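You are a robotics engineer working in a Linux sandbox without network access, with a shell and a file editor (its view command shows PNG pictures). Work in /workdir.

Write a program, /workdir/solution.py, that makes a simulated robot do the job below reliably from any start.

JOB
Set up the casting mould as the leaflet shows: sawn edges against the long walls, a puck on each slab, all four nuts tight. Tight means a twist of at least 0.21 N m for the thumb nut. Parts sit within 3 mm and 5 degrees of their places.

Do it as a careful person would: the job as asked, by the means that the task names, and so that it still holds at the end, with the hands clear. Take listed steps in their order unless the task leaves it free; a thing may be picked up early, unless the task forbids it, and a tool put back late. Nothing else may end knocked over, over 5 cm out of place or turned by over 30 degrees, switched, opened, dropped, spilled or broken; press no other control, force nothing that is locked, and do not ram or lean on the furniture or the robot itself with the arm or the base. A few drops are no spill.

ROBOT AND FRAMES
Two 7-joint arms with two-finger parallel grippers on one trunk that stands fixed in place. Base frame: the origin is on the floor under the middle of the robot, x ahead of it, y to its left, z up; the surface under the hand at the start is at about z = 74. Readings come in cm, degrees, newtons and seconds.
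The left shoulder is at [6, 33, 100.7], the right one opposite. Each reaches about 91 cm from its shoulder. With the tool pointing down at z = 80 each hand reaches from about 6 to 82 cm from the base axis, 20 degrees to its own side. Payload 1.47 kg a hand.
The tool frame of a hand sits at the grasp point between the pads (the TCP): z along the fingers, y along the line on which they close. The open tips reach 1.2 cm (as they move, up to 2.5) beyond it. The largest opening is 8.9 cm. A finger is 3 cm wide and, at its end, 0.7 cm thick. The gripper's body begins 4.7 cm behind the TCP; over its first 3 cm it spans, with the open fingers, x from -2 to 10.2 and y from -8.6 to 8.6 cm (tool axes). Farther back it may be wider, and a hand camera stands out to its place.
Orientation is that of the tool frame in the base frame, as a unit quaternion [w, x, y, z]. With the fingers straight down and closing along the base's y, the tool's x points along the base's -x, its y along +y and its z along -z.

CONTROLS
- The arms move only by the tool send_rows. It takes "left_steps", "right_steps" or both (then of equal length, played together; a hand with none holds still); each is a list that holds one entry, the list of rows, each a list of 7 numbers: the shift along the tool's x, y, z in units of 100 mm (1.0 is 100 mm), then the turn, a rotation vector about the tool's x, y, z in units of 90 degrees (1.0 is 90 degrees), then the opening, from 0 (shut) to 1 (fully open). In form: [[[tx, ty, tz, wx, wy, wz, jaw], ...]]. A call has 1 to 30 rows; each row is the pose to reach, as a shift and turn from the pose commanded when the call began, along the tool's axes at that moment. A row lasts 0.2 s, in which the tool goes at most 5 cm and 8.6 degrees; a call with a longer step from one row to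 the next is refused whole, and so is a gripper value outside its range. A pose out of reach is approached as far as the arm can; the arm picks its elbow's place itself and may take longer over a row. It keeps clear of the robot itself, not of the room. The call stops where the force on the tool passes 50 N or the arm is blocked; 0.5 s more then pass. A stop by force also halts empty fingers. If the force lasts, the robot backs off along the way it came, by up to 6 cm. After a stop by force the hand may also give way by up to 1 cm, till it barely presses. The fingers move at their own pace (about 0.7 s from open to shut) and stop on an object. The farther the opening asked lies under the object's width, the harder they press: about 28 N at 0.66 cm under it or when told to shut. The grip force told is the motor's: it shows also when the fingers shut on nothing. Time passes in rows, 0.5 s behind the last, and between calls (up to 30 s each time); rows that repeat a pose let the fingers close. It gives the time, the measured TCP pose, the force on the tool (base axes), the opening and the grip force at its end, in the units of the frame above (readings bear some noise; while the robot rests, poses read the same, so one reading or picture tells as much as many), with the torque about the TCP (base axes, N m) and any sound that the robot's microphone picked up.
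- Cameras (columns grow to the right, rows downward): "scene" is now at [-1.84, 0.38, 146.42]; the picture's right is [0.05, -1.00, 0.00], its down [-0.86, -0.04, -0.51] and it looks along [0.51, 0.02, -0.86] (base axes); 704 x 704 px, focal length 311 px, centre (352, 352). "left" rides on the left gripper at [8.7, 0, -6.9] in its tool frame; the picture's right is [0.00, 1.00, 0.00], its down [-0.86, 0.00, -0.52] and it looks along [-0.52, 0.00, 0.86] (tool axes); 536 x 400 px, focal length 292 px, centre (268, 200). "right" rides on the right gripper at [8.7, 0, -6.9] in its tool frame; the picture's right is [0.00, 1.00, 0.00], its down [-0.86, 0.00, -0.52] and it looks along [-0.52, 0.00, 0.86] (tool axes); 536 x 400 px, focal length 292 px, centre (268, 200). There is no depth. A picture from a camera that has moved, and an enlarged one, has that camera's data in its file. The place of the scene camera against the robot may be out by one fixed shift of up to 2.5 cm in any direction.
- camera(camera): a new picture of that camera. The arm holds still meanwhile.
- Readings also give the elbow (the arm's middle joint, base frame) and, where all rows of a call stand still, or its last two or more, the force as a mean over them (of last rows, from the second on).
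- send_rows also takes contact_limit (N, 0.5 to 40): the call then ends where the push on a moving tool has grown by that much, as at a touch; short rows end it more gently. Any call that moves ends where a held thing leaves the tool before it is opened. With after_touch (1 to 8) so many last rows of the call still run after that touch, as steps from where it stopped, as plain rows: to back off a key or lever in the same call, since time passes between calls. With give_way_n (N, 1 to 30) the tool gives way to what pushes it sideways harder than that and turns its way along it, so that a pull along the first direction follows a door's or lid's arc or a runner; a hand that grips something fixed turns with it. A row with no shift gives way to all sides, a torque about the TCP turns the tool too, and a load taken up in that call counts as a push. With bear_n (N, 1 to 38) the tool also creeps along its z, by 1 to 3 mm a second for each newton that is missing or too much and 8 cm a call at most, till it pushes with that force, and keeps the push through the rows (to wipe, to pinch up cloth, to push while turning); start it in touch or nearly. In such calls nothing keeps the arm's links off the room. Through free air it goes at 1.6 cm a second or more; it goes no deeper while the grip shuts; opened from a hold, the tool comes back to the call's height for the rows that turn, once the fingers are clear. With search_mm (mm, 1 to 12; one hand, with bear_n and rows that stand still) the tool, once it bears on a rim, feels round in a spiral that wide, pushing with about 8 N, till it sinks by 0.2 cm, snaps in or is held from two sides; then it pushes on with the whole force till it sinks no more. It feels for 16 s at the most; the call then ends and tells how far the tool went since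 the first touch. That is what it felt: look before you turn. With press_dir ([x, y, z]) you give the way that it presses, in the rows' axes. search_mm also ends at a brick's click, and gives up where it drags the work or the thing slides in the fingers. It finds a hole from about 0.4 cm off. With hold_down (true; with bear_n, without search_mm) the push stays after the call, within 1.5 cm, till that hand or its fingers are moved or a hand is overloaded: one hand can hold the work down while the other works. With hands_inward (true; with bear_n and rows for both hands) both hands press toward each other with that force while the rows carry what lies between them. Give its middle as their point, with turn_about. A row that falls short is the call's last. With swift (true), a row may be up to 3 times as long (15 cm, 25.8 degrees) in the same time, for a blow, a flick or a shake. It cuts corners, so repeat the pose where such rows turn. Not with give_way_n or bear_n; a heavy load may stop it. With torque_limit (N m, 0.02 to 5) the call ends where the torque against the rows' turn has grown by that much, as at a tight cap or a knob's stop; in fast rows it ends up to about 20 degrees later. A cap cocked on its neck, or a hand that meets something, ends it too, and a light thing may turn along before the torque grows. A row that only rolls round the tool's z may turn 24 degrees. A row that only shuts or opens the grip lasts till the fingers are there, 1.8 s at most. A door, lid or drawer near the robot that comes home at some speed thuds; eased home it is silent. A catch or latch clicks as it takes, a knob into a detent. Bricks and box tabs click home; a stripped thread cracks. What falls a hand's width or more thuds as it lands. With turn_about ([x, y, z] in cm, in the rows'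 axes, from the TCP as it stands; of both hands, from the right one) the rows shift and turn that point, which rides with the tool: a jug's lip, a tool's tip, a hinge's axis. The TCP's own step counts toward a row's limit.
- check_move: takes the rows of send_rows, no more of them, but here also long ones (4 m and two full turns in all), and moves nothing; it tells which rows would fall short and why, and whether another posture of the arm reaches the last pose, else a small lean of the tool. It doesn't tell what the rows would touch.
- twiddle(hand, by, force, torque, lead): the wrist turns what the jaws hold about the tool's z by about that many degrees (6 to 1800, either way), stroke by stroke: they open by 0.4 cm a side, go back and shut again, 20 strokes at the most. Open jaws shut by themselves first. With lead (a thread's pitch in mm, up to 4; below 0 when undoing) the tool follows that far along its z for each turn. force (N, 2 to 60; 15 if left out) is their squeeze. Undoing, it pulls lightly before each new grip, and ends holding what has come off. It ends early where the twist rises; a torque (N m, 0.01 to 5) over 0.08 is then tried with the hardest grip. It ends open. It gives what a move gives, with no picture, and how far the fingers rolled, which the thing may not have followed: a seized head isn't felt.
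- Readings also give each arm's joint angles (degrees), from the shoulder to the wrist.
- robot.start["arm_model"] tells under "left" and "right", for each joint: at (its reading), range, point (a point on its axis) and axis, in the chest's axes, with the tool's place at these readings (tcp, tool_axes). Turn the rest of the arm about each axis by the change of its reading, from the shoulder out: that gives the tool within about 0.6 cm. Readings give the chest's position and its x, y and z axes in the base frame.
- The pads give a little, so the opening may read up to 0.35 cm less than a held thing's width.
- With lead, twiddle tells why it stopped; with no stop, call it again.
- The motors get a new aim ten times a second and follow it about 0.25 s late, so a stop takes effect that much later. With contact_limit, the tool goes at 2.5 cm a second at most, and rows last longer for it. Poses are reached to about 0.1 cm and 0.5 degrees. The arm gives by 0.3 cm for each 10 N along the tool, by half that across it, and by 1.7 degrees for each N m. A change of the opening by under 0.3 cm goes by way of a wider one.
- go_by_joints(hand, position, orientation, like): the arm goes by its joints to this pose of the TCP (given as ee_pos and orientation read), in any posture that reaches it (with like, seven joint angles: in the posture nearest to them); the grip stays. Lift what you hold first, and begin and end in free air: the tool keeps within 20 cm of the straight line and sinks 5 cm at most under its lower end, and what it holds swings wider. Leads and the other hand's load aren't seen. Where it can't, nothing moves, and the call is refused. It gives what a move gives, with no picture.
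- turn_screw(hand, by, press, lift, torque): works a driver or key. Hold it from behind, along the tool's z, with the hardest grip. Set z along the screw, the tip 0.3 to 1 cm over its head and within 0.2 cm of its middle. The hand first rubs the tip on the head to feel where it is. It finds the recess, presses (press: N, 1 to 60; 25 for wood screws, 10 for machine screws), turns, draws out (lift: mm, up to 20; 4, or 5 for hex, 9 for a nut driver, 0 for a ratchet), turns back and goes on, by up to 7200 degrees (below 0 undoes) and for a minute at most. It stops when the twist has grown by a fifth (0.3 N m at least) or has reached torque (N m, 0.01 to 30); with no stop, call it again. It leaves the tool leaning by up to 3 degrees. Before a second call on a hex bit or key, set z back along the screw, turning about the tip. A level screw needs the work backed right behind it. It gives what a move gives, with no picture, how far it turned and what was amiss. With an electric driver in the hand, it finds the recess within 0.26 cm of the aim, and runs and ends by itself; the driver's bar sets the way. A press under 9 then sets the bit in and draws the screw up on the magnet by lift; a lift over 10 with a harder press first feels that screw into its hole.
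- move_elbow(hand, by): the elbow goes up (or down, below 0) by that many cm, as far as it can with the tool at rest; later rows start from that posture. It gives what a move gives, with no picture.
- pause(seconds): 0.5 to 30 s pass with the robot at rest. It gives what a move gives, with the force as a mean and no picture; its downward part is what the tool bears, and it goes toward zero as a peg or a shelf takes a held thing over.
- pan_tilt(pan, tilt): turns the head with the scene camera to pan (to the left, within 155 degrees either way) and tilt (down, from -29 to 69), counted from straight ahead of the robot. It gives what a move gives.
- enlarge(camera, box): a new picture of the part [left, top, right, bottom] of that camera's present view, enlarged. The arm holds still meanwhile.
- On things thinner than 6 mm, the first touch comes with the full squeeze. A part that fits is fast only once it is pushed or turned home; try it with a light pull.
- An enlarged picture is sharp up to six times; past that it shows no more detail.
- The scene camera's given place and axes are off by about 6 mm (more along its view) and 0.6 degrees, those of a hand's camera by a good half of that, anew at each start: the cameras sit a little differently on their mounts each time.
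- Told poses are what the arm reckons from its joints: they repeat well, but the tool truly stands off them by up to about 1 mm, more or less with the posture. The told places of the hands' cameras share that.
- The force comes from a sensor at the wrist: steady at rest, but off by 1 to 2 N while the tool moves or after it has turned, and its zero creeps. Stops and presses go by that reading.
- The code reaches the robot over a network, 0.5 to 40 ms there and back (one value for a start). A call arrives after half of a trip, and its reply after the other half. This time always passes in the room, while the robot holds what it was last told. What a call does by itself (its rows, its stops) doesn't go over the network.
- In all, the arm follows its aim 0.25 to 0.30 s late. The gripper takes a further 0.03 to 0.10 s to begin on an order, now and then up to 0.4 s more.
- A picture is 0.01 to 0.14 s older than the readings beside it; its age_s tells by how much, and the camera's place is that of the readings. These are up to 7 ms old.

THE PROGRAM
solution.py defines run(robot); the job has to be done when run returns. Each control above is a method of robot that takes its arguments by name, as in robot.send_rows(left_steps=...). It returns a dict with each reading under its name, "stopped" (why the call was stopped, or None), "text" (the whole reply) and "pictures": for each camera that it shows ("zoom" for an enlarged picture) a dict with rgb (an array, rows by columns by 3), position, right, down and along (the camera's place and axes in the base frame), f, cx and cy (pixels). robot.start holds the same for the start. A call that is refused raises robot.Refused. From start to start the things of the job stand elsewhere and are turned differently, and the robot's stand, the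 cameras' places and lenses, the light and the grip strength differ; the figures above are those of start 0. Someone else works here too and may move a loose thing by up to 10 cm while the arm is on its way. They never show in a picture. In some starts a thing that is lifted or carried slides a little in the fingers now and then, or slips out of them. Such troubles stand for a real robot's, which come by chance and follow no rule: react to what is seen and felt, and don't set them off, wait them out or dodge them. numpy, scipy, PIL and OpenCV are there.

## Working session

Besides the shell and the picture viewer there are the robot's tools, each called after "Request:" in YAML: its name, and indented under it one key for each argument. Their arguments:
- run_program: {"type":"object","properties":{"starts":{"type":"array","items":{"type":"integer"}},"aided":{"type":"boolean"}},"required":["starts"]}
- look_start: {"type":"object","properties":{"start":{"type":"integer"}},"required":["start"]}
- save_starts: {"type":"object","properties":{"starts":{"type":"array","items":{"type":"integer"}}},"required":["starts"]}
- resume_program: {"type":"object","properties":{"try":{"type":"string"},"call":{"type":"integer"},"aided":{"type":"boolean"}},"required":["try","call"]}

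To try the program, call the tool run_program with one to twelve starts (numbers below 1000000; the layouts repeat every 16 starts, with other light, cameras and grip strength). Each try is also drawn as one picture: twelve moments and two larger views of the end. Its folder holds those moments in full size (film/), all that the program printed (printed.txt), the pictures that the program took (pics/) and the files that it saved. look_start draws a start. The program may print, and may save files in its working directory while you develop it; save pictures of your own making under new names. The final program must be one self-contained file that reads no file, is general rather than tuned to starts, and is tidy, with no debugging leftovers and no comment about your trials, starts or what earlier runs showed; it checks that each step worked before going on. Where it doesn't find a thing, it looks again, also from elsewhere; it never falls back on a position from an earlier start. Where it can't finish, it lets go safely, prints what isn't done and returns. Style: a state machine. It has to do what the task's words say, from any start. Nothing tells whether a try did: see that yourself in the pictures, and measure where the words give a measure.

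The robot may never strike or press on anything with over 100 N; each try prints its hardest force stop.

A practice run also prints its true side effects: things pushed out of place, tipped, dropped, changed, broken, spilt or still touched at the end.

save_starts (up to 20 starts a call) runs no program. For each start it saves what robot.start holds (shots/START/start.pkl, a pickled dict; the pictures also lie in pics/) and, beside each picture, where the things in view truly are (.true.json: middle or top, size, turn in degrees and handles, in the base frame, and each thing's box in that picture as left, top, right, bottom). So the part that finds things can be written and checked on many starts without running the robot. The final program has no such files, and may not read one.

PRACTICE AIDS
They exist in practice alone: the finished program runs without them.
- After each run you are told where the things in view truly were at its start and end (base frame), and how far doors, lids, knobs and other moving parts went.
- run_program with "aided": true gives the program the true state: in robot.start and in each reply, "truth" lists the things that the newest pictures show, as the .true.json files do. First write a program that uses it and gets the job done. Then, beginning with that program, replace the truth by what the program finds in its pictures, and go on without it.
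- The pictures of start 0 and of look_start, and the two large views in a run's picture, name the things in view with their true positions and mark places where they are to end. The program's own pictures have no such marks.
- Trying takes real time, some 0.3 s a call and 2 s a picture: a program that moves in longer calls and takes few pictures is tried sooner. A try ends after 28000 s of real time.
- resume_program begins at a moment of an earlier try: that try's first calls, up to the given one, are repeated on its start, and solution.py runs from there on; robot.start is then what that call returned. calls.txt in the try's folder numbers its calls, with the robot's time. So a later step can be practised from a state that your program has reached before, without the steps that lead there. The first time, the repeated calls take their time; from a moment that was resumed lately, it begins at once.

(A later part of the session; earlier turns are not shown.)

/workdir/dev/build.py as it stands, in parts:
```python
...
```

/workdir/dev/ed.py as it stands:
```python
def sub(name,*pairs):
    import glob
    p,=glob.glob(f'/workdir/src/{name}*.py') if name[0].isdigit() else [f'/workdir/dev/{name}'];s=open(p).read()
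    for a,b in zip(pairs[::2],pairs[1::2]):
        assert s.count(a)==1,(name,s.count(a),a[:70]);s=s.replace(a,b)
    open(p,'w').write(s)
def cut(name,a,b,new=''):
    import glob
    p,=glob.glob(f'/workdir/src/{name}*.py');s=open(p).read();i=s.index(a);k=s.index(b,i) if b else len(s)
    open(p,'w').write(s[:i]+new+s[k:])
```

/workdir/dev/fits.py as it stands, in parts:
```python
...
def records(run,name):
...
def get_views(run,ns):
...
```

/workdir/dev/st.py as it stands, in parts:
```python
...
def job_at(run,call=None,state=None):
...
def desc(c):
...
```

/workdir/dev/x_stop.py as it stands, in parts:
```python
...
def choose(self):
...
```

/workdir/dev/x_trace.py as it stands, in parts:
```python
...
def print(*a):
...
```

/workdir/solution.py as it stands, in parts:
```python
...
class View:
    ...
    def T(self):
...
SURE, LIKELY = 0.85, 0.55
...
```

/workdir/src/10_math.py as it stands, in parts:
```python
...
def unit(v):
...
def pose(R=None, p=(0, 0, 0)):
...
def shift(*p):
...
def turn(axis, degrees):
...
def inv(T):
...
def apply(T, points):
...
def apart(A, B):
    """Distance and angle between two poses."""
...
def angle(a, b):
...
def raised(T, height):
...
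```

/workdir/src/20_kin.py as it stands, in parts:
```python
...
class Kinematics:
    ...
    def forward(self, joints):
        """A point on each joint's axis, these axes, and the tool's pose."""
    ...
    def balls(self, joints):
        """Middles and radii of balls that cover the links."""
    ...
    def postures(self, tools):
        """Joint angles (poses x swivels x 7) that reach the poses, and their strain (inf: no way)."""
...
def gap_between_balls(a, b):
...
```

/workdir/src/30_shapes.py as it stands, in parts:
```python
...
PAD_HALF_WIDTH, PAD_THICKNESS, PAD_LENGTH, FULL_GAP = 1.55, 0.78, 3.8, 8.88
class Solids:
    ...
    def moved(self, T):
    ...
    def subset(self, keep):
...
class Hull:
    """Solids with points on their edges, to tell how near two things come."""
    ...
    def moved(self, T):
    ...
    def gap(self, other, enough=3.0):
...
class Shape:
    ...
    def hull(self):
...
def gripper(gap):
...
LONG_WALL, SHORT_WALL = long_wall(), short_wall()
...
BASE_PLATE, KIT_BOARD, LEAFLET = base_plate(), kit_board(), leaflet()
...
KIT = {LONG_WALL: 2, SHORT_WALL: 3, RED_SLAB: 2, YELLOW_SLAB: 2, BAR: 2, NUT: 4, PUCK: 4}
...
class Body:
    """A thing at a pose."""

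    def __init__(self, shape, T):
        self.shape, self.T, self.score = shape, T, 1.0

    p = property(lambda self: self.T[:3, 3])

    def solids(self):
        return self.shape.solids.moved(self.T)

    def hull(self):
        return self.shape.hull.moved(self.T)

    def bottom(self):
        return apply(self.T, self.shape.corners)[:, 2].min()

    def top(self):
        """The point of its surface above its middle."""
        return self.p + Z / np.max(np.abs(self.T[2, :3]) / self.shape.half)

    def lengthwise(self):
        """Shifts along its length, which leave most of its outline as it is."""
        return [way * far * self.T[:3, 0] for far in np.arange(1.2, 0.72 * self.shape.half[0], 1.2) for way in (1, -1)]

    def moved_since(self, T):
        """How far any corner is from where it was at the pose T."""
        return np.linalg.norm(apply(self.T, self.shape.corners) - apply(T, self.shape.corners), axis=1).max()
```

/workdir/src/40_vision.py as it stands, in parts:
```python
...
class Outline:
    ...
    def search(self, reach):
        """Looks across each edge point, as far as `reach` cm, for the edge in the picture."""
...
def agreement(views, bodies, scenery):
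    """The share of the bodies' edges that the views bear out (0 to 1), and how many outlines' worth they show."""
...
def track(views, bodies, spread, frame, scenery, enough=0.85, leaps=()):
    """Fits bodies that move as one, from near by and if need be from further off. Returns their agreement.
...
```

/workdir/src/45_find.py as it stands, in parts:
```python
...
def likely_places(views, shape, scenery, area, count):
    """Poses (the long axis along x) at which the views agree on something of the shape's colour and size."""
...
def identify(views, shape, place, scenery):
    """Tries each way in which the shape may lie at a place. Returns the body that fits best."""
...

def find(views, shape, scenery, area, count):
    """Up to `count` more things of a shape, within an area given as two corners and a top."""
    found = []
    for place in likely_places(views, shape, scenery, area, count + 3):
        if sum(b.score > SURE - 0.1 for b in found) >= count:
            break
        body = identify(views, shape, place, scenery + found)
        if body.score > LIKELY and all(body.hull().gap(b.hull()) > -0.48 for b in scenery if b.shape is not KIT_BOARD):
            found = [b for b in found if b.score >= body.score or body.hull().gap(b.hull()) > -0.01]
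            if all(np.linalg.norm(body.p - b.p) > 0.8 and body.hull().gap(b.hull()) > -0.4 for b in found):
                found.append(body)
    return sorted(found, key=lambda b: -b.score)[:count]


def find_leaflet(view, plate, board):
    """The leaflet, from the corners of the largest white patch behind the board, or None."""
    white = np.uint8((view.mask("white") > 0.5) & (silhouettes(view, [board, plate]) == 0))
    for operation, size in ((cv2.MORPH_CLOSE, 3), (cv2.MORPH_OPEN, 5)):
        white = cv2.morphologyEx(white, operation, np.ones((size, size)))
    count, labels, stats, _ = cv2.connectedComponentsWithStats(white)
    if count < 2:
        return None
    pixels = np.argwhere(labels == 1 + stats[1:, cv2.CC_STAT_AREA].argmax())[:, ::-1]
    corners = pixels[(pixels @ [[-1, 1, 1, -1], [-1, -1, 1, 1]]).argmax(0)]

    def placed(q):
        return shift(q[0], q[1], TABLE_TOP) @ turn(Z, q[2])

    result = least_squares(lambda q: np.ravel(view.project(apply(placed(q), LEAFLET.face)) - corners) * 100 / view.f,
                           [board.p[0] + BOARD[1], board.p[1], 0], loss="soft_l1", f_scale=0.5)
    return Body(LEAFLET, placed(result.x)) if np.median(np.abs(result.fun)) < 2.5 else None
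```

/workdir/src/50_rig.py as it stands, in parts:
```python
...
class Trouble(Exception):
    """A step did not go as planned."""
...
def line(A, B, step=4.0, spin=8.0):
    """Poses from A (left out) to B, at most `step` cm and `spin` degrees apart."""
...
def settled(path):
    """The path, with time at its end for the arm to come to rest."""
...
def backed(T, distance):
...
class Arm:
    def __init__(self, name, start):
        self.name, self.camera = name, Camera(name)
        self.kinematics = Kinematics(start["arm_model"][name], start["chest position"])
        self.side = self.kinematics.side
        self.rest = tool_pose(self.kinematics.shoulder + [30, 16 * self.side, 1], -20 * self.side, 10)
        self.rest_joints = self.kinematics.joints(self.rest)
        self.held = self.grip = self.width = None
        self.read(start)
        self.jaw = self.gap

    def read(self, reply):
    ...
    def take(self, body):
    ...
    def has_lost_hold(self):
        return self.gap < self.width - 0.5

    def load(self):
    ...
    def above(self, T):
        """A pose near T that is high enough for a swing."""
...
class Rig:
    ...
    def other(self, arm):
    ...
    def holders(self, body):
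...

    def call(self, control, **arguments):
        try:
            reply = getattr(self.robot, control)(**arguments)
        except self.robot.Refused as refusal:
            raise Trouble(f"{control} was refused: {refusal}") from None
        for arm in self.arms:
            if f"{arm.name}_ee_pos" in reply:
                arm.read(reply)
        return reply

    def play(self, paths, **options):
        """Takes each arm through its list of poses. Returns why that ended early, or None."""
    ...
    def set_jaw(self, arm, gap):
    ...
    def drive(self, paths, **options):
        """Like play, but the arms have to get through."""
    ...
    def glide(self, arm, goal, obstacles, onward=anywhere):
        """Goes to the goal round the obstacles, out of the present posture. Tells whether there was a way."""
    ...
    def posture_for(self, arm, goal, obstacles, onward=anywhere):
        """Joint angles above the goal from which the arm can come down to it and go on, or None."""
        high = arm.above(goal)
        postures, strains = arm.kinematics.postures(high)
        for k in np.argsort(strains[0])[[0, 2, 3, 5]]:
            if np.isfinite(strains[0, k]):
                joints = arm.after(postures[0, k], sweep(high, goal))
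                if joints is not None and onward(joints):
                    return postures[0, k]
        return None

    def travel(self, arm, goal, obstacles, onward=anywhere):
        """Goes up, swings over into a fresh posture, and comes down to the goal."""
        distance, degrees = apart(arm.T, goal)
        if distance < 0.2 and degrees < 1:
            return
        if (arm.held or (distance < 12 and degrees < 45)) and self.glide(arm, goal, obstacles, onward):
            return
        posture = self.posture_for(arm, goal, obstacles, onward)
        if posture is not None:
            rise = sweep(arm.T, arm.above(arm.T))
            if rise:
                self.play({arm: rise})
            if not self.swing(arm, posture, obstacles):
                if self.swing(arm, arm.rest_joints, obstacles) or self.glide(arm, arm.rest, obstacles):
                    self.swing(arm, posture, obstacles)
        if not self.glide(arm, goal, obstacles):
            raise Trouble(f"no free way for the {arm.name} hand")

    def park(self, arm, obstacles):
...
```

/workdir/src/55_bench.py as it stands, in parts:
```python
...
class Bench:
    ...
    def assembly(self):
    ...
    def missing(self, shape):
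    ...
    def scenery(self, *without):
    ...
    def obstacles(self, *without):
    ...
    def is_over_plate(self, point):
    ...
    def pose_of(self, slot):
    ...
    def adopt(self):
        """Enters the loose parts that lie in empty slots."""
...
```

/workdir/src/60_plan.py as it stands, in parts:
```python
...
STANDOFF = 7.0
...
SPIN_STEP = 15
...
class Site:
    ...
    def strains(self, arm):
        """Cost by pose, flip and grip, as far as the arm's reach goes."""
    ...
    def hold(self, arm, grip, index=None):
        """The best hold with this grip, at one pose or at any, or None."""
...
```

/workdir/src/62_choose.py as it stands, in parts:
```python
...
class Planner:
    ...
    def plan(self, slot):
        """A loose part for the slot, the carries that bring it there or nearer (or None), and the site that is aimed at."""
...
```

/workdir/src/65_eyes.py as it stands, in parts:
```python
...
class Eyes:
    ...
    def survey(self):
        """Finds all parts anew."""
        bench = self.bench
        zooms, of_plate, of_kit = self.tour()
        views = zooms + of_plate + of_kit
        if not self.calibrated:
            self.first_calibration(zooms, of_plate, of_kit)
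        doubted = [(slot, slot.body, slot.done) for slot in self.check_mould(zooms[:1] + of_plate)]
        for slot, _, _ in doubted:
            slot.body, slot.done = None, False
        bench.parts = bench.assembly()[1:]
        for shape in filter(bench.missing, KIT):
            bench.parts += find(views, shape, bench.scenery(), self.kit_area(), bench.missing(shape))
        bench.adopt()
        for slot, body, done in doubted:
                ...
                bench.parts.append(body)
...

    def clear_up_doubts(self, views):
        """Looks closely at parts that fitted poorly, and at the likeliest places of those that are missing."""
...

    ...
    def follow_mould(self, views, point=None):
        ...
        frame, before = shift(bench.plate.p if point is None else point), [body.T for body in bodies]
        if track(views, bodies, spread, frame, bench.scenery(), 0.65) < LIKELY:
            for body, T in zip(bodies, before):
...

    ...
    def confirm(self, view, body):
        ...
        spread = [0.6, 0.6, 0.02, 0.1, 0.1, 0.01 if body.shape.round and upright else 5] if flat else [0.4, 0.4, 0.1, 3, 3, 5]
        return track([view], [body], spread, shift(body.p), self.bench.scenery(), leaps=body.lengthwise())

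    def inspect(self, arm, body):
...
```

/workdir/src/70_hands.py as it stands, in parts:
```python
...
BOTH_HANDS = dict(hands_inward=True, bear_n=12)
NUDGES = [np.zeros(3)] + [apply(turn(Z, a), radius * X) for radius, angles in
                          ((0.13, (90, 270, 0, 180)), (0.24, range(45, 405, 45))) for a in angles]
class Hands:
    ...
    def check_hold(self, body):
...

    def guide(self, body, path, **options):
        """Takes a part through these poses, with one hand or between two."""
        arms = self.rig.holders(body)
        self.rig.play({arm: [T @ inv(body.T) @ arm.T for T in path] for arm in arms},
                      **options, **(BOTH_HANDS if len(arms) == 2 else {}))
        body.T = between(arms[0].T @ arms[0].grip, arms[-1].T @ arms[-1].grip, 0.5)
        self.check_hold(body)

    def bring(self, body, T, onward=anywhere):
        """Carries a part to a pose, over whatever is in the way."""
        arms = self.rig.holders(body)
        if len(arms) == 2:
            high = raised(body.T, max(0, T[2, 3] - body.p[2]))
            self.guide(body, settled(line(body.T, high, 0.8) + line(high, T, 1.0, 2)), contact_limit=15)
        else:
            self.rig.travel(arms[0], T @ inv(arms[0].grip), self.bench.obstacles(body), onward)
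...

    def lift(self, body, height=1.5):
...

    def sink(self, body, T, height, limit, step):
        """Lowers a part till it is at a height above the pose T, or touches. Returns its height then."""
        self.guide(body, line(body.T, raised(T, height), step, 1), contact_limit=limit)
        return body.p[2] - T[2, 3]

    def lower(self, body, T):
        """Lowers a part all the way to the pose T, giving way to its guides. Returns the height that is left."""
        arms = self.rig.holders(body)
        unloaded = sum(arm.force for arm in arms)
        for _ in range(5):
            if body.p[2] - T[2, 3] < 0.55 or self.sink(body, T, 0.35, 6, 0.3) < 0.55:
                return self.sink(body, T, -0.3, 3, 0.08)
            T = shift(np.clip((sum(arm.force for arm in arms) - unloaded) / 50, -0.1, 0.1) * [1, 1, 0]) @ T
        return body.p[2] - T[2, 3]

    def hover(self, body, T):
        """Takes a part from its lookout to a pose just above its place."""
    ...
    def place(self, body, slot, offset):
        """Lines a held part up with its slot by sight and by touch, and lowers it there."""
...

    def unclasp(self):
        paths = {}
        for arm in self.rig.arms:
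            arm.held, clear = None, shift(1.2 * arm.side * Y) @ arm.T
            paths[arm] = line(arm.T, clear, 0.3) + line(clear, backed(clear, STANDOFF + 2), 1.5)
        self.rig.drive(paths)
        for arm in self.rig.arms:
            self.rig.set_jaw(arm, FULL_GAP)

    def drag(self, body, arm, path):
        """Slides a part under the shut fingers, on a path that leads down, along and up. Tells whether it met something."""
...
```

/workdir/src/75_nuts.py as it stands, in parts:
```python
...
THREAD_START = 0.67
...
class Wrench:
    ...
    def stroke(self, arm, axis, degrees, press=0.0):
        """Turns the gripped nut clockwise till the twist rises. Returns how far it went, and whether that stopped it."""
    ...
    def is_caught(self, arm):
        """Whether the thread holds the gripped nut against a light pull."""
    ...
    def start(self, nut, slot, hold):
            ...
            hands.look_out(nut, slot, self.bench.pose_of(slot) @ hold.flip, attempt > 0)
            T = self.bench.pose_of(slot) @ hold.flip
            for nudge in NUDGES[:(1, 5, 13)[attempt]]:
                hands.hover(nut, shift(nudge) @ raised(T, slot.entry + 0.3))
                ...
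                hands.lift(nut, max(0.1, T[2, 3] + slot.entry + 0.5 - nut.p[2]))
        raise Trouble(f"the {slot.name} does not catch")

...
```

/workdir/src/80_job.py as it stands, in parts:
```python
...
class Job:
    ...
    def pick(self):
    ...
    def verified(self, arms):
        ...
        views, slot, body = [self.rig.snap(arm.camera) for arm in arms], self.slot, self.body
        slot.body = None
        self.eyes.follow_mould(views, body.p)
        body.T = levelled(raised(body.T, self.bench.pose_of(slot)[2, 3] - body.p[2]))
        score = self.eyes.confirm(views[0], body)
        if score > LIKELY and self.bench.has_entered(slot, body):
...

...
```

```bash
cd /workdir && export OMP_NUM_THREADS=1 OPENBLAS_NUM_THREADS=1; cd dev && python3 - <<'E'
from ed import *
sub('30','''    """A thing at a pose."""

    def __init__(self, shape, T):
        self.shape, self.T, self.score = shape, T, 1.0''','''    """A thing at a pose, and how well the pictures bore that out."""

    def __init__(self, shape, T, score=1.0):
        self.shape, self.T, self.score = shape, T, score''')
sub('50','[30, 16 * self.side, 1]','[29, 23 * self.side, 1]',
'        self.held = self.grip = self.width = None\n','        self.held = self.grip = self.width = None\n        self.dead_ends = []\n',
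'''        return self.gap < self.width - 0.5
''','''        """Whether the fingers have closed further or, where the shut fingers of both hands hold, no longer bear."""
        return self.gap < self.width - 0.5 if self.width else self.force[1] * self.side < 4
''',
'''        high = arm.above(goal)
''','''        if sum(distance < 4 and degrees < 20 for distance, degrees in (apart(T, goal) for T in arm.dead_ends)) > 1:
            return None
        high = arm.above(goal)
''',
'''        if not self.glide(arm, goal, obstacles):
            raise''','''        if not self.glide(arm, goal, obstacles):
            arm.dead_ends += [] if goal is arm.rest else [goal]
            raise''',
'''    def call(self, control''','''    def frame_between_hands(self):
        across = unit(self.left.T[:3, 3] - self.right.T[:3, 3])
        _, _, down, middle = (self.left.T + self.right.T)[:3].T / 2
        ahead = unit(np.cross(down, across))
        return pose(np.column_stack([ahead, across, np.cross(ahead, across)]), middle)

    def call(self, control''')
cut('70','    def guide(','    def bring(','''    def guide(self, body, path, **options):
        """Takes a part through these poses, with one hand or between two."""
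        rig, arms = self.rig, self.rig.holders(body)
        paths = {arm: [T @ inv(body.T) @ arm.T for T in path] for arm in arms}
        if len(arms) == 1:
            rig.play(paths, **options)
        else:
            seat = inv(rig.frame_between_hands()) @ body.T
            rig.play(paths, **BOTH_HANDS)
            body.T = rig.frame_between_hands() @ seat
            for arm in arms:
                arm.take(body)
        self.check_hold(body)

''')
cut('70','    def sink(','    def lower(','''    def sink(self, body, T, height, limit, step):
        """Lowers a part till it is at a height above the pose T, or touches. Returns its height then.

        Two hands feel their way step by step, since a stop by force would slacken their hold.
        """
        arms, path = self.rig.holders(body), line(body.T, raised(T, height), step, 1)
        unloaded = sum(arm.force[2] for arm in arms)
        for piece in [path] if len(arms) == 1 else [[U] for U in path]:
            self.guide(body, piece, contact_limit=limit)
            if sum(arm.force[2] for arm in arms) - unloaded > limit:
                break
        return body.p[2] - T[2, 3]

''')
sub('70','''            self.guide(body, settled(line(body.T, high, 0.8) + line(high, T, 1.0, 2)), contact_limit=15)
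''','''            for goal in (high, T):
                self.guide(body, settled(line(body.T, goal, 0.7, 2)))
''')
sub('65','''        doubted = [(slot''','''        self.look_into_next_slot(views)
        doubted = [(slot''',
'''    def clear_up_doubts(''','''    def look_into_next_slot(self, views):
        """A part that was lost on the way may have fallen into its place."""
        bench = self.bench
        bench.parts = [b for b in bench.parts if b in bench.assembly() or not bench.is_over_plate(b.p)]
        for slot in [s for s in bench.slots if not s.body][:1]:
            body = identify(views, slot.shape, bench.pose_of(slot), bench.scenery())
            if body.score > SURE - 0.15:
                bench.parts.append(body)
                bench.adopt()

    def clear_up_doubts(''',
'bench.scenery(), 0.65) < LIKELY:','bench.scenery(), 0.65) < LIKELY - 0.1:',
'''        return track([view], [body], spread, shift(body.p), self.bench.scenery(), leaps=body.lengthwise())
''','''        score = track([view], [body], spread, shift(body.p), self.bench.scenery(), leaps=body.lengthwise())
        overturned = Body(body.shape, body.T @ turn(X, 180))
        if body.shape is LONG_WALL and agreement([view], [overturned], self.bench.scenery(body))[0] > score + 0.03:
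            body.T = overturned.T
        return score
''')
sub('80','''        slot.body = None
        self.eyes.follow_mould''','''        slot.body = None
        if body.bottom() > self.bench.pose_of(slot)[2, 3] - slot.shape.half[2] + 0.6:
            raise Trouble(f"the {slot.name} did not go all the way down")
        self.eyes.follow_mould''')
E
cat > t49.py <<'E'
# offline re-survey: RUN CALL
exec(open('/workdir/dev/st.py').read())
def resurvey(run,call):
    j=job_at(run,call,'survey');b=j.bench;D=records(run,'views')
    end=min(d['call'] for d in records(run,'states') if d['call']>call)
    V=get_views(run,[i for i,d in enumerate(D) if call<d['call']<=end][:15]);zooms,H=V[:3],V[3:]
    PV=[v for v in H if angle(v.T[:3,2],b.plate.p-v.T[:3,3])<10][:4]
    j.eyes.calibrated=True;j.eyes.surveys=2;j.eyes.tour=lambda:(zooms,PV,[v for v in H if v not in PV]);j.eyes.clear_up_doubts=lambda v:0
    try: j.eyes.survey()
    except Trouble as e: print(e)
    print(run,b.plate.p,[(s.name,s.done) for s in b.slots if s.body][-2:],{s.name:b.missing(s) for s in KIT if b.missing(s)},[(x.p,round(x.score,2)) for x in b.parts if b.is_over_plate(x.p)][-2:])
    j.V=V;return j
if __name__=='__main__':
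    for run,call in zip(sys.argv[1::2],sys.argv[2::2]): resurvey(run,int(call))
E
cd ..; python3 dev/t49.py 017_start34 113 017_start37 116 & python3 dev/t49.py 017_start43 109 017_start35 $(grep "STATE survey" runs/017_start35/trace.txt | sed -n 2p | cut -d' ' -f1 | tr -d '#'); wait
python3 - <<'E'
import cv2,numpy as np
ims=[cv2.resize(cv2.imread(__import__('glob').glob(f'/workdir/shots/{k}/pics/*scene.png')[0])[:560],(352,280),interpolation=cv2.INTER_AREA) for k in (0,1,5,10,12,13)]
cv2.imwrite('/workdir/m.png',np.vstack([np.hstack(ims[:3]),np.hstack(ims[3:])]))
E
```

```text
017_start43 [71.015  1.987 77.061] [('far long wall', np.True_)] {} [(array([78.451,  2.002, 78.761]), np.float64(0.96))]
017_start35 [76.011  6.903 77.064] [] {'long wall': 1} [(array([82.912, 14.584, 79.598]), np.float64(0.56))]
017_start34 [71.015  7.121 77.041] [('far long wall', np.True_)] {} [(array([78.465,  7.193, 78.74 ]), np.float64(0.98))]
017_start37 [70.938 -3.007 77.082] [('far long wall', np.True_)] {} [(array([78.344, -3.057, 78.783]), np.float64(0.96))]
```

View /workdir/m.png

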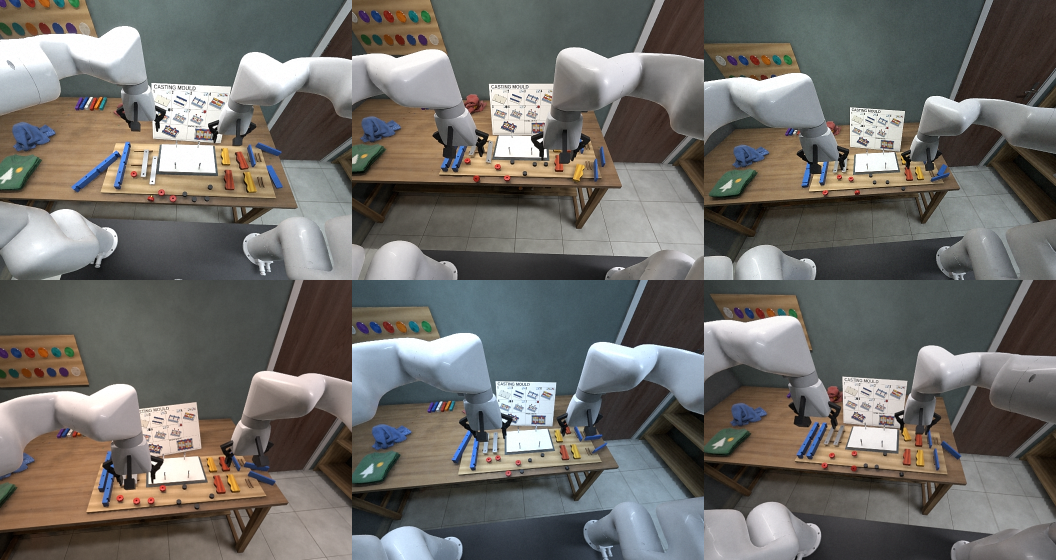

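```bash
cd /workdir && export OMP_NUM_THREADS=1 OPENBLAS_NUM_THREADS=1; cd dev && python3 - <<'E'
from ed import *
cut('65','    def look_into_next_slot(','    def clear_up_doubts(','''    def look_into_next_slot(self, views):
        """A part that was lost on the way may have fallen into its place, or nearly. Returns what is found there."""
        bench = self.bench
        bench.parts = [b for b in bench.parts if b in bench.assembly() or not bench.is_over_plate(b.p)]
        tried = [identify(views, slot.shape, bench.pose_of(slot), bench.scenery())
                 for slot in [s for s in bench.slots if not s.body][:1]]
        fallen = [body for body in tried if body.score > SURE - 0.15 and has_room(body, bench.scenery())]
        bench.parts += fallen
        bench.adopt()
        return fallen

''')
sub('65','        self.look_into_next_slot(views)\n','        fallen = self.look_into_next_slot(views)\n',
'        bench.parts = bench.assembly()[1:]\n','        bench.parts = [b for b in bench.parts if b in bench.assembly() + fallen]\n')
cut('45','def find(views','def find_leaflet','''def has_room(body, scenery):
    """Whether a body that seems to be seen doesn't lie within others. Studs may pass through it."""
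    hulls = [Hull(b.solids().subset(~b.solids().round)) if b.shape is BASE_PLATE else b.hull()
             for b in scenery if b.shape is not KIT_BOARD]
    return (all(body.hull().gap(hull) > -0.45 for hull in hulls)
            and all(np.linalg.norm(body.p - b.p) > 0.8 for b in scenery if b.shape is body.shape))


def find(views, shape, scenery, area, count):
    """Up to `count` more things of a shape, within an area given as two corners and a top."""
    found = []
    for place in likely_places(views, shape, scenery, area, count + 3):
        if sum(b.score > SURE - 0.1 for b in found) >= count:
            break
        body = identify(views, shape, place, scenery + found)
        if body.score > LIKELY and has_room(body, scenery):
            found = [b for b in found if b.score >= body.score or body.hull().gap(b.hull()) > -0.01]
            found += [body] if has_room(body, found) else []
    return sorted(found, key=lambda b: -b.score)[:count]


''')
cut('75','            T = self.bench.pose_of(slot) @ hold.flip\n','        raise Trouble(f"the {slot.name} does not catch")','''            T, height = self.bench.pose_of(slot) @ hold.flip, slot.entry
            for nudge in NUDGES[:(1, 5, 13)[attempt]]:
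                hands.hover(nut, shift(nudge) @ raised(T, height + 0.6))
                height = max(slot.entry, hands.sink(nut, shift(nudge) @ T, THREAD_START - 0.5, 3, 0.06))
                if height < slot.entry + 0.2 * (attempt + 1):
                    self.stroke(arm, nut.p, (hold.site.spins - 1) * SPIN_STEP, 0.08)
                    if self.is_caught(arm):
                        return
                hands.lift(nut, max(0.1, T[2, 3] + height + 0.6 - nut.p[2]))
''')
E
cat > t48.py <<'E'
exec(open('/workdir/dev/st.py').read())
import re
R=collections.defaultdict(list)
for s in (38,39,41,42,46,47):
    run=f'017_start{s}';F=records(run,'fits');D=[{k:d[k] for k in('told','tools','cam')} for d in records(run,'views')]
    for l in open(f'/workdir/runs/{run}/trace.txt'):
        m=re.search(r'track (.*?) 1 v \[(\d+)\] (\S+) d \[(.*)\]',l)
        if not m: continue
        v=int(m[2]);d=np.array(m[4].split(),float)[:3];t=D[v]['tools'][D[v]['cam']]
        if t[1]>6: continue
        R[m[1]].append(d@unit(D[v]['told'][:3,3]-apply(t[0],(0,0,2))))
for k,v in R.items(): print(k,len(v),np.round(np.percentile(v,[5,25,50,75,95]),2))
j=job_at('017_start44',403,'approach');j.choose();c=j.plan[0];print(desc(c));a=c.arm;G=backed(c.pick.tool,STANDOFF);O=j.bench.obstacles()
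q=j.rig.posture_for(a,G,O);print(q.round(),gap_between_balls(a.kinematics.balls(q),j.rig.right.kinematics.balls(j.rig.right.rest_joints)),gripper(8).moved(a.above(G)).gap(gripper(8).moved(j.rig.right.rest),20),a.above(G)[:3,3],j.rig.right.rest_joints.round(),a.kinematics.forward(q)[0][3:].round())
E
cd ..; python3 dev/t49.py 017_start35 $(grep "STATE survey" runs/017_start35/trace.txt | sed -n 2p | cut -d' ' -f1 | tr -d '#') 017_start41 651 & python3 dev/t48.py; wait;  sed -n '/^def thumb_nut/,/^$/p' src/30_shapes.py; cat dev/x_first.py dev/x_stop.py
```

```text
long wall 30 [-0.06 -0.05 -0.    0.02  0.08]
short wall 24 [-0.04 -0.01  0.01  0.04  0.07]
yellow slab 31 [-0.09 -0.04 -0.02  0.    0.08]
red slab 27 [-0.1  -0.06 -0.01  0.01  0.08]
puck 26 [-0.08 -0.03 -0.01  0.    0.04]
clamp bar 25 [-0.    0.01  0.04  0.1   0.11]
thumb nut 50 [-0.15 -0.05 -0.    0.03  0.14]
base plate 1 [-0. -0. -0. -0. -0.]
l:17/59>72/18 s2 $5.0
[ 69.  49.  27.  72. -74.  96. 124.] -5.795116538576968 17.072164039878423 [ 31.853 -25.79   91.943] [ -6. -30. -31. 134.  -7.  66. -52.] [[ 13.   9. 116.]
 [ 12. -25. 108.]
 [ 12. -25. 108.]
 [ 32. -26.  92.]]
017_start35 [76.011  6.903 77.064] [] {'yellow slab': 1} [(array([83.355,  6.915, 78.8  ]), np.float64(0.98))]
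017_start41 [76.273 -2.934 77.096] [('right clamp bar', np.True_), ('left clamp bar', np.True_)] {} [(array([80.365, -9.327, 79.696]), 1.0), (array([72.253,  3.298, 79.696]), 1.0)]
def thumb_nut():
    solids = [cylinder(0, 0, KNOB_RADIUS, KNOB_FOOT, 1.1), cylinder(0, 0, COLLAR_RADIUS, -1.1, KNOB_FOOT)]
    shape = Shape("thumb nut", "red", solids)
    for side in (1, -1):
        shape.edge(KNOB_FOOT * Z, 1.1 * Z, tinted=(1, 1), radius=side * (KNOB_RADIUS + 0.04))
        shape.edge(-1.1 * Z, KNOB_FOOT * Z, radius=side * COLLAR_RADIUS)
    shape.prism(circle(KNOB_RADIUS, 41), KNOB_FOOT, 1.1, 2.0)
    shape.prism(circle(COLLAR_RADIUS, 16), -1.1, KNOB_FOOT, 1.0, sides=-1, levels=(-1,))
    return shape.hole(0, BORE_RADIUS, -1.1, 1.1)

_step2=Job.step
def _limited(self,state):
    if state.__name__=='put_back' and sum(self.troubles.values())>=LIMIT[0] or time.time()-_t0>LIMIT[1]: return None
    return _step2(self,state)
Job.step=_limited
LIMIT=(3,2400)
_choose=Job.choose
def choose(self):
    if all(s.done for s in self.bench.slots[:15]): return None
    return _choose(self)
Job.choose=choose
```

```bash
cd /workdir && export OMP_NUM_THREADS=1 OPENBLAS_NUM_THREADS=1; cd dev && python3 - <<'E'
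from ed import *
sub('50','''        postures, strains = arm.kinematics.postures(high)
        for k in np.argsort(strains[0])[[0, 2, 3, 5]]:
            if np.isfinite(strains[0, k]):
''','''        postures, strains = arm.kinematics.postures(high)
        other_links = other.kinematics.balls(other.rest_joints)
        for k in np.argsort(strains[0])[[0, 2, 3, 5]]:
            if np.isfinite(strains[0, k]) and gap_between_balls(arm.kinematics.balls(postures[0, k]), other_links) > 0:
''','        high = arm.above(goal)\n','        high, other = arm.above(goal), self.other(arm)\n')
E
cat > t48.py <<'E'
exec(open('/workdir/dev/st.py').read())
for run,call in (('017_start44',403),('017_start39',627),('017_start41',460)):
  j=job_at(run,call,'approach');t=time.time();j.choose();print([desc(c) for c in j.plan],j.body.p,j.plan[0].put.part[:3,3],angle(j.plan[0].put.part[:3,2],Z),time.time()-t)
E
cd ..; python3 dev/t48.py; time python3 dev/t43.py $(ls runs | grep 017_)
```

```text
['r:17/16>-45/15 s-2 $3.4'] [ 41.658 -28.758  75.21 ] [ 46.977 -28.975  76.595] 90.0 12.466774940490723
['l:2/60>63/18 s2 $3.8'] [46.533 -1.666 75.206] [51.957 -2.942 76.482] 15.000000000427692 7.937711954116821
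['l:6/60>27/18 s2 $3.8'] [52.942  2.008 75.205] [57.009  3.015 76.481] 15.000000000427692 6.917731523513794
017 35 16s [-0. -8.] h2.2 0.90 m0.93 
017 34 21s [-1. 11.] h2.5 0.81 m0.90 
017 37 22s [-5.  6.] h1.7 0.85 m0.91 
017 38 18s [-3.  4.] h2.6 0.88 m0.93 
017 39 18s [-4.  7.] h1.6 0.87 m0.92 
017 40 18s [-4. -4.] h2.7 0.92 m0.92 
017 42 17s [-3.  3.] h2.2 0.83 m0.90 
017 41 20s [1. 3.] h0.9 0.79 m0.89 
017 43 18s [-1. -2.] h2.2 0.82 m0.90 sh 93[d0.4]
017 44 18s [-3.  3.] h1.1 0.90 m0.92 
017 46 19s [-3. -0.] h1.8 0.86 m0.91 
017 47 21s [-4. -2.] h2.6 0.81 m0.90 pu  MISSING
real	1m56.109s
user	3m39.266s
sys	0m6.977s
```

```bash
cd /workdir && sed 's/:15/:1/' dev/x_stop.py > dev/x_wall.py && python3 dev/build.py dev/x_first.py dev/x_wall.py && python3 -m pyflakes solution.py 2>/dev/null | head
```

```text
2963 lines
```

Request:
run_program:
  starts: [34,35,37,43]

```text
start 34: the program ran to its end; ended at 287 s after 178 calls; force stops 0; side effects: none; picture: runs/018_start34/film.png
truly, at the start (base frame, cm): long mould wall middle [60.9, 52.6, 76.7], turned -16.0 degrees; long mould wall middle [65.5, 41.8, 77.1], turned -180.0 degrees; short mould wall middle [73.5, -28.8, 77.1], turned -90.0 degrees; short mould wall middle [73.6, -38.3, 74.5], turned -88.0 degrees; short mould wall middle [56.2, -35.5, 77.1], turned -101.0 degrees; red live-edge slab middle [58.0, -14.2, 76.3], turned 0.0 degrees; hold-down puck middle [47.8, 8.7, 74.8], turned -52.0 degrees; yellow live-edge slab middle [58.0, -21.7, 76.3], turned 0.0 degrees; hold-down puck middle [57.6, 0.9, 76.2], turned -127.0 degrees; yellow live-edge slab middle [73.0, -14.2, 76.3], turned 0.0 degrees; hold-down puck middle [47.8, -2.4, 75.3], turned 11.0 degrees; red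 live-edge slab middle [73.0, -21.7, 76.3], turned 0.0 degrees; hold-down puck middle [50.8, -6.5, 76.2], turned 178.0 degrees; clamp bar middle [71.0, 35.5, 77.0], turned -90.0 degrees; clamp bar middle [71.0, 29.5, 77.0], turned -90.0 degrees; thumb nut middle [46.9, 32.6, 75.1], turned -80.0 degrees
truly, at the end (base frame, cm): long mould wall middle [60.9, 52.7, 76.7], turned -16.0 degrees; long mould wall middle [78.3, 7.0, 78.8], turned 90.0 degrees; short mould wall middle [73.5, -28.8, 77.1], turned -90.0 degrees; short mould wall middle [73.6, -38.3, 74.5], turned -88.0 degrees; short mould wall middle [56.2, -35.5, 77.1], turned -101.0 degrees; red live-edge slab middle [58.0, -14.2, 76.3], turned 0.0 degrees; hold-down puck middle [47.8, 8.7, 74.8], turned -52.0 degrees; yellow live-edge slab middle [58.0, -21.7, 76.3], turned 0.0 degrees; hold-down puck middle [57.6, 0.9, 76.2], turned -127.0 degrees; yellow live-edge slab middle [73.0, -14.2, 76.3], turned 0.0 degrees; hold-down puck middle [47.8, -2.4, 75.3], turned 11.0 degrees; red live-edge slab middle [73.0, -21.7, 76.3], turned 0.0 degrees; hold-down puck middle [50.8, -6.5, 76.2], turned 178.0 degrees; clamp bar middle [71.0, 35.5, 77.0], turned -90.0 degrees; clamp bar middle [71.0, 29.5, 77.0], turned -90.0 degrees; thumb nut middle [46.9, 32.6, 75.1], turned -80.0 degrees
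Trouble: a move fell short

start 35: the program ran to its end; ended at 308 s after 187 calls; force stops 0; side effects: none; picture: runs/018_start35/film.png
truly, at the start (base frame, cm): long mould wall middle [70.2, 55.4, 75.7], turned 5.0 degrees; long mould wall middle [66.2, 44.6, 77.1], turned 11.0 degrees; short mould wall middle [78.5, -28.8, 77.1], turned -90.0 degrees; short mould wall middle [75.6, -40.9, 75.7], turned -111.0 degrees; short mould wall middle [58.7, -36.0, 77.1], turned -91.0 degrees; red live-edge slab middle [63.0, -14.2, 76.3], turned 0.0 degrees; hold-down puck middle [54.4, 12.3, 76.2], turned -150.0 degrees; yellow live-edge slab middle [59.1, -23.7, 76.3], turned 176.0 degrees; hold-down puck middle [60.8, 8.1, 76.2], turned 47.0 degrees; yellow live-edge slab middle [81.9, -12.9, 76.3], turned -167.0 degrees; hold-down puck middle [58.2, 3.0, 76.2], turned -162.0 degrees; red live-edge slab middle [78.0, -21.7, 76.3], turned 0.0 degrees; hold-down puck middle [51.7, -4.5, 75.2], turned 77.0 degrees; clamp bar middle [76.0, 35.5, 77.0], turned -90.0 degrees; clamp bar middle [76.0, 29.5, 77.0], turned -90.0 degrees; thumb nut middle [62.8, 36.5, 76.5], turned 97.0 degrees
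truly, at the end (base frame, cm): long mould wall middle [70.2, 55.4, 75.7], turned 5.0 degrees; long mould wall middle [83.3, 7.0, 78.8], turned 90.0 degrees; short mould wall middle [78.5, -28.8, 77.1], turned -90.0 degrees; short mould wall middle [75.6, -40.9, 75.7], turned -111.0 degrees; short mould wall middle [58.7, -36.0, 77.1], turned -91.0 degrees; red live-edge slab middle [63.0, -14.2, 76.3], turned 0.0 degrees; hold-down puck middle [54.4, 12.3, 76.2], turned -150.0 degrees; yellow live-edge slab middle [59.1, -23.7, 76.3], turned 176.0 degrees; hold-down puck middle [60.8, 8.1, 76.2], turned 47.0 degrees; yellow live-edge slab middle [81.9, -12.9, 76.3], turned -167.0 degrees; hold-down puck middle [58.2, 3.0, 76.2], turned -162.0 degrees; red live-edge slab middle [78.0, -21.7, 76.3], turned 0.0 degrees; hold-down puck middle [51.7, -4.5, 75.2], turned 77.0 degrees; clamp bar middle [76.0, 35.5, 77.0], turned -90.0 degrees; clamp bar middle [76.0, 29.5, 77.0], turned -90.0 degrees; thumb nut middle [62.8, 36.5, 76.5], turned 97.0 degrees
Trouble: a move fell short

start 37: the program ran to its end; ended at 348 s after 191 calls; force stops 0; side effects: none; picture: runs/018_start37/film.png
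truly, at the start (base frame, cm): long mould wall middle [67.6, 45.1, 75.2], turned -175.0 degrees; long mould wall middle [67.5, 33.0, 77.1], turned 2.0 degrees; short mould wall middle [73.5, -38.8, 77.1], turned -90.0 degrees; short mould wall middle [60.3, -49.5, 75.4], turned 90.0 degrees; short mould wall middle [52.8, -44.7, 77.1], turned -164.0 degrees; red live-edge slab middle [58.0, -24.2, 76.3], turned 0.0 degrees; hold-down puck middle [58.3, 1.3, 76.2], turned -59.0 degrees; yellow live-edge slab middle [58.0, -31.7, 76.3], turned 0.0 degrees; hold-down puck middle [52.4, -1.0, 76.2], turned -146.0 degrees; yellow live-edge slab middle [73.0, -24.2, 76.3], turned 0.0 degrees; hold-down puck middle [51.9, -9.4, 76.2], turned -90.0 degrees; red live-edge slab middle [76.5, -32.4, 76.3], turned -8.0 degrees; hold-down puck middle [47.0, -19.1, 74.8], turned -28.0 degrees; clamp bar middle [71.0, 25.5, 77.0], turned -90.0 degrees; clamp bar middle [71.0, 19.5, 77.0], turned -90.0 degrees; thumb nut middle [47.1, 29.7, 75.1], turned 110.0 degrees
truly, at the end (base frame, cm): long mould wall middle [67.6, 45.1, 75.2], turned -175.0 degrees; long mould wall middle [78.4, -2.9, 78.8], turned 90.0 degrees; short mould wall middle [73.5, -38.8, 77.1], turned -90.0 degrees; short mould wall middle [60.2, -49.5, 75.4], turned 90.0 degrees; short mould wall middle [52.8, -44.7, 77.1], turned -164.0 degrees; red live-edge slab middle [58.0, -24.2, 76.3], turned 0.0 degrees; hold-down puck middle [58.3, 1.3, 76.2], turned -59.0 degrees; yellow live-edge slab middle [58.0, -31.7, 76.3], turned 0.0 degrees; hold-down puck middle [52.4, -1.0, 76.2], turned -146.0 degrees; yellow live-edge slab middle [73.0, -24.2, 76.3], turned 0.0 degrees; hold-down puck middle [51.9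, -9.4, 76.2], turned -90.0 degrees; red live-edge slab middle [76.5, -32.4, 76.3], turned -8.0 degrees; hold-down puck middle [47.0, -19.1, 74.8], turned -28.0 degrees; clamp bar middle [71.0, 25.5, 77.0], turned -90.0 degrees; clamp bar middle [71.0, 19.5, 77.0], turned -90.0 degrees; thumb nut middle [47.1, 29.7, 75.1], turned 110.0 degrees
Trouble: a move fell short

start 43: the program ran to its end; ended at 295 s after 178 calls; force stops 0; side effects: none; picture: runs/018_start43/film.png
truly, at the start (base frame, cm): long mould wall middle [67.9, 45.3, 77.1], turned 13.0 degrees; long mould wall middle [65.5, 36.8, 77.1], turned 180.0 degrees; short mould wall middle [73.5, -33.8, 77.1], turned -90.0 degrees; short mould wall middle [83.2, -37.5, 75.7], turned -5.0 degrees; short mould wall middle [56.6, -45.5, 74.5], turned 96.0 degrees; red live-edge slab middle [54.6, -17.6, 76.3], turned -175.0 degrees; hold-down puck middle [52.7, 9.4, 76.2], turned 72.0 degrees; yellow live-edge slab middle [58.3, -29.4, 76.3], turned 18.0 degrees; hold-down puck middle [49.6, 1.8, 76.2], turned -95.0 degrees; yellow live-edge slab middle [73.0, -19.2, 76.3], turned 0.0 degrees; hold-down puck middle [49.8, -4.7, 76.2], turned 69.0 degrees; red live-edge slab middle [73.0, -26.7, 76.3], turned 0.0 degrees; hold-down puck middle [54.0, -12.5, 76.2], turned -90.0 degrees; clamp bar middle [71.0, 30.5, 77.0], turned -90.0 degrees; clamp bar middle [71.0, 24.5, 77.0], turned -90.0 degrees; thumb nut middle [49.2, 28.3, 76.5], turned 107.0 degrees
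truly, at the end (base frame, cm): long mould wall middle [67.9, 45.3, 77.1], turned 13.0 degrees; long mould wall middle [78.3, 2.0, 78.8], turned 90.0 degrees; short mould wall middle [73.5, -33.8, 77.1], turned -90.0 degrees; short mould wall middle [83.2, -37.5, 75.7], turned -5.0 degrees; short mould wall middle [56.6, -45.5, 74.5], turned 96.0 degrees; red live-edge slab middle [54.6, -17.6, 76.3], turned -175.0 degrees; hold-down puck middle [52.7, 9.4, 76.2], turned 72.0 degrees; yellow live-edge slab middle [58.3, -29.4, 76.3], turned 18.0 degrees; hold-down puck middle [49.6, 1.8, 76.2], turned -95.0 degrees; yellow live-edge slab middle [73.0, -19.2, 76.3], turned 0.0 degrees; hold-down puck middle [49.8, -4.7, 76.2], turned 68.0 degrees; red live-edge slab middle [73.0, -26.7, 76.3], turned 0.0 degrees; hold-down puck middle [54.0, -12.5, 76.2], turned -90.0 degrees; clamp bar middle [71.0, 30.5, 77.0], turned -90.0 degrees; clamp bar middle [71.0, 24.5, 77.0], turned -90.0 degrees; thumb nut middle [49.2, 28.3, 76.5], turned 107.0 degrees
Trouble: a move fell short
```

```bash
cd /workdir; cat > dev/two <<'E'
#!/usr/bin/env python3
import sys,re
rows={}
for l in open(f'/workdir/runs/{sys.argv[1]}/trace.txt'):
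    m=re.match(r'#(\d+) (\d+)s +> ([lr]) (\d+)r (.*?)p \[(.*?)\] z .*? f \[(.*?)\]',l)
    if m and 'hands_inward' in m[5]: rows.setdefault((m[1],m[2],m[4]),[]).append([float(x) for x in (m[6]+' '+m[7]).split()])
for k,(a,b) in list(rows.items())[int(sys.argv[2]):]:
    print(*k,f'z{a[2]:.1f}/{b[2]:.1f} dx{a[0]-b[0]:.2f} d{a[1]-b[1]:.2f} f',*[f'{x:.0f}' for x in a[3:]+b[3:]])
E
chmod +x dev/two; for s in 34 35 37 43; do echo == $s; dev/two 018_start$s 0 | (head -1; tail -5); done; n=$(grep -m1 "PRINT" runs/018_start43/trace.txt | cut -d' ' -f1 | tr -d '#'); dev/tr 018_start43 $((n-1)) $n q
```

```text
== 34
81 156 6 z80.4/80.4 dx-0.25 d33.15 f -0 12 1 -1 -11 2
== 35
81 150 6 z80.5/80.4 dx-0.20 d32.84 f -1 11 1 -1 -12 1
== 37
82 167 6 z80.5/80.5 dx0.00 d33.12 f -1 11 1 -0 -11 0
== 43
82 156 6 z80.4/80.4 dx0.29 d32.94 f -0 11 1 -0 -11 1
#122 192s > l 1r {'hands_inward': True, 'bear_n': 12} p [77.56 18.49 80.46] f [0.5 11.8 3.2] t [-0.01 -0.09 0.06] gap 0.0 21.2 q [18 49 -16 84 83 38 -64]
#122 192s > r 1r {'hands_inward': True, 'bear_n': 12} p [77.47 -14.46 80.51] f [-0.3 -12.3 0.1] t [-0.08 -0.04 -0.03] gap 0.0 22.0 q [24 50 -19 83 85 36 -61]
#123 195s > l 13r p [73.23 23.15 86.48] f [0.3 -0.3 0 ] t [0.03 0.04 -0.01] gap 0.0 21.1 q [17 35 -19 98 79 43 -66]
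#123 195s > r 13r p [73.15 -19.13 86.89] f [0.3 0.1 0.2] t [-0.02 0.04 0 ] gap 0.0 23.2 q [23 35 -21 98 80 40 -63]
#123 195s PRINT Trouble: a move fell short
#123 195s STATE put_back far long wall wall 361 cpu 21
#123 195s STATE let_go far long wall wall 361 cpu 21
```

```bash
cd /workdir && sed -i 's/p \\\[(\.\*?)\\\] z \.\*? f/p \\[(.*?)\\] z .*? f/' dev/two; for s in 34 35 37 43; do echo == $s; dev/two 018_start$s 0 > /tmp/o; sed -n '4p;6p;12p;16p;20p;24p;28p;32p;$p' /tmp/o; done; cd dev; python3 - <<'E'
from ed import *
cut('70','    def unclasp(','    def drag(','''    def unclasp(self):
        rig = self.rig
        for arm in rig.arms:
            arm.held = None
        rig.play({arm: line(arm.T, shift(2.6 * arm.side * Y) @ arm.T, 0.3) for arm in rig.arms})
        rig.drive({arm: line(arm.T, backed(arm.T, STANDOFF + 2), 1.5) for arm in rig.arms})
        for arm in rig.arms:
            rig.set_jaw(arm, FULL_GAP)

''')
E
cat x_onenut.py
```

```text
== 34
86 165 9 z86.4/86.3 dx0.07 d33.15 f -0 12 -1 0 -12 -1
88 167 1 z86.3/86.1 dx0.03 d33.15 f 0 12 -1 0 -12 -1
94 172 1 z85.8/85.7 dx0.02 d33.13 f 0 12 -1 0 -12 -1
98 175 1 z85.4/85.5 dx-0.06 d33.13 f -0 12 -1 0 -12 -1
102 178 1 z85.3/85.2 dx-0.05 d33.13 f 0 12 -1 0 -12 -1
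106 181 1 z84.3/84.1 dx-0.01 d33.16 f 0 12 -1 0 -12 -1
110 184 1 z83.2/83.0 dx-0.03 d33.14 f -0 12 -0 -0 -12 -1
114 187 1 z81.9/81.8 dx0.08 d33.13 f 0 12 -1 0 -12 -1
124 195 1 z80.5/80.4 dx-0.04 d33.15 f -0 12 1 -1 -12 2
== 35
86 159 9 z86.2/86.2 dx0.14 d32.86 f -0 12 -1 0 -12 -1
88 161 1 z86.2/86.0 dx0.15 d32.82 f -0 12 -1 -0 -12 -1
94 166 1 z85.8/85.7 dx0.09 d32.86 f 0 12 -1 -0 -12 -1
98 168 1 z85.5/85.5 dx0.23 d32.83 f 0 12 -1 0 -12 -1
102 172 1 z85.3/85.2 dx0.12 d32.84 f 0 12 -1 0 -12 -1
106 174 1 z84.5/84.5 dx0.17 d32.85 f 0 12 -1 1 -12 -1
110 178 1 z83.3/83.3 dx0.06 d32.85 f -0 12 -1 0 -12 -2
114 180 1 z82.1/82.1 dx0.05 d32.86 f -0 12 -1 0 -12 -2
122 186 1 z80.5/80.5 dx0.13 d32.86 f -2 13 1 -1 -13 1
== 37
87 178 9 z86.3/86.7 dx-0.06 d33.14 f -0 12 -1 -0 -12 -1
89 180 1 z86.2/86.5 dx0.01 d33.14 f 0 12 -1 0 -12 -1
95 184 1 z85.7/86.1 dx-0.14 d33.16 f -1 12 -1 -0 -12 -1
99 188 1 z85.5/85.8 dx-0.08 d33.15 f -0 12 -1 0 -12 -1
103 191 1 z85.3/85.5 dx-0.03 d33.17 f 0 12 -1 0 -12 -1
107 194 1 z84.3/84.7 dx-0.13 d33.13 f 0 12 -1 1 -12 -0
111 197 1 z83.1/83.5 dx-0.13 d33.14 f -0 12 -1 0 -12 -1
115 200 1 z82.0/82.1 dx-0.04 d33.14 f 0 12 -1 1 -13 -1
125 208 1 z80.5/80.6 dx-0.08 d33.12 f -2 12 3 -1 -14 -0
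== 43
87 165 9 z86.2/86.4 dx0.02 d32.92 f 0 12 -1 0 -12 -1
89 167 1 z86.0/86.2 dx0.06 d32.90 f 0 12 -1 0 -12 -1
95 172 1 z85.7/85.8 dx0.10 d32.94 f -0 12 -1 0 -12 -1
99 175 1 z85.3/85.4 dx0.05 d32.95 f 0 12 -1 0 -12 -1
103 178 1 z85.1/85.1 dx0.20 d32.94 f 0 12 -1 0 -12 -1
107 181 1 z84.0/84.0 dx0.15 d32.91 f 0 12 -1 0 -12 -1
111 184 1 z82.8/82.6 dx0.14 d32.93 f 0 12 -1 0 -13 -1
115 187 1 z81.5/81.6 dx0.19 d32.97 f -0 12 -1 0 -12 -1
122 192 1 z80.5/80.5 dx0.09 d32.95 f 0 12 3 -0 -12 0
_tighten=Job.tighten
def tighten(self):
    p=self.bench.board.p
    if self.bench.slots.index(self.slot)-15==(round((p[0]-1)/5)+round((p[1]-2)/5))%4: return _tighten(self)
    self.slot.done=True
    return self.choose
Job.tighten=tighten
_review=Job.review
def review(self):
    _review(self);return self.report
Job.review=review
LIMIT=(4,3900)
```

```bash
cd /workdir && echo 'LIMIT=(7,8000)' > dev/x_full.py && python3 dev/build.py dev/x_first.py dev/x_full.py && cp -r src bak/5
```

```text
2959 lines
```

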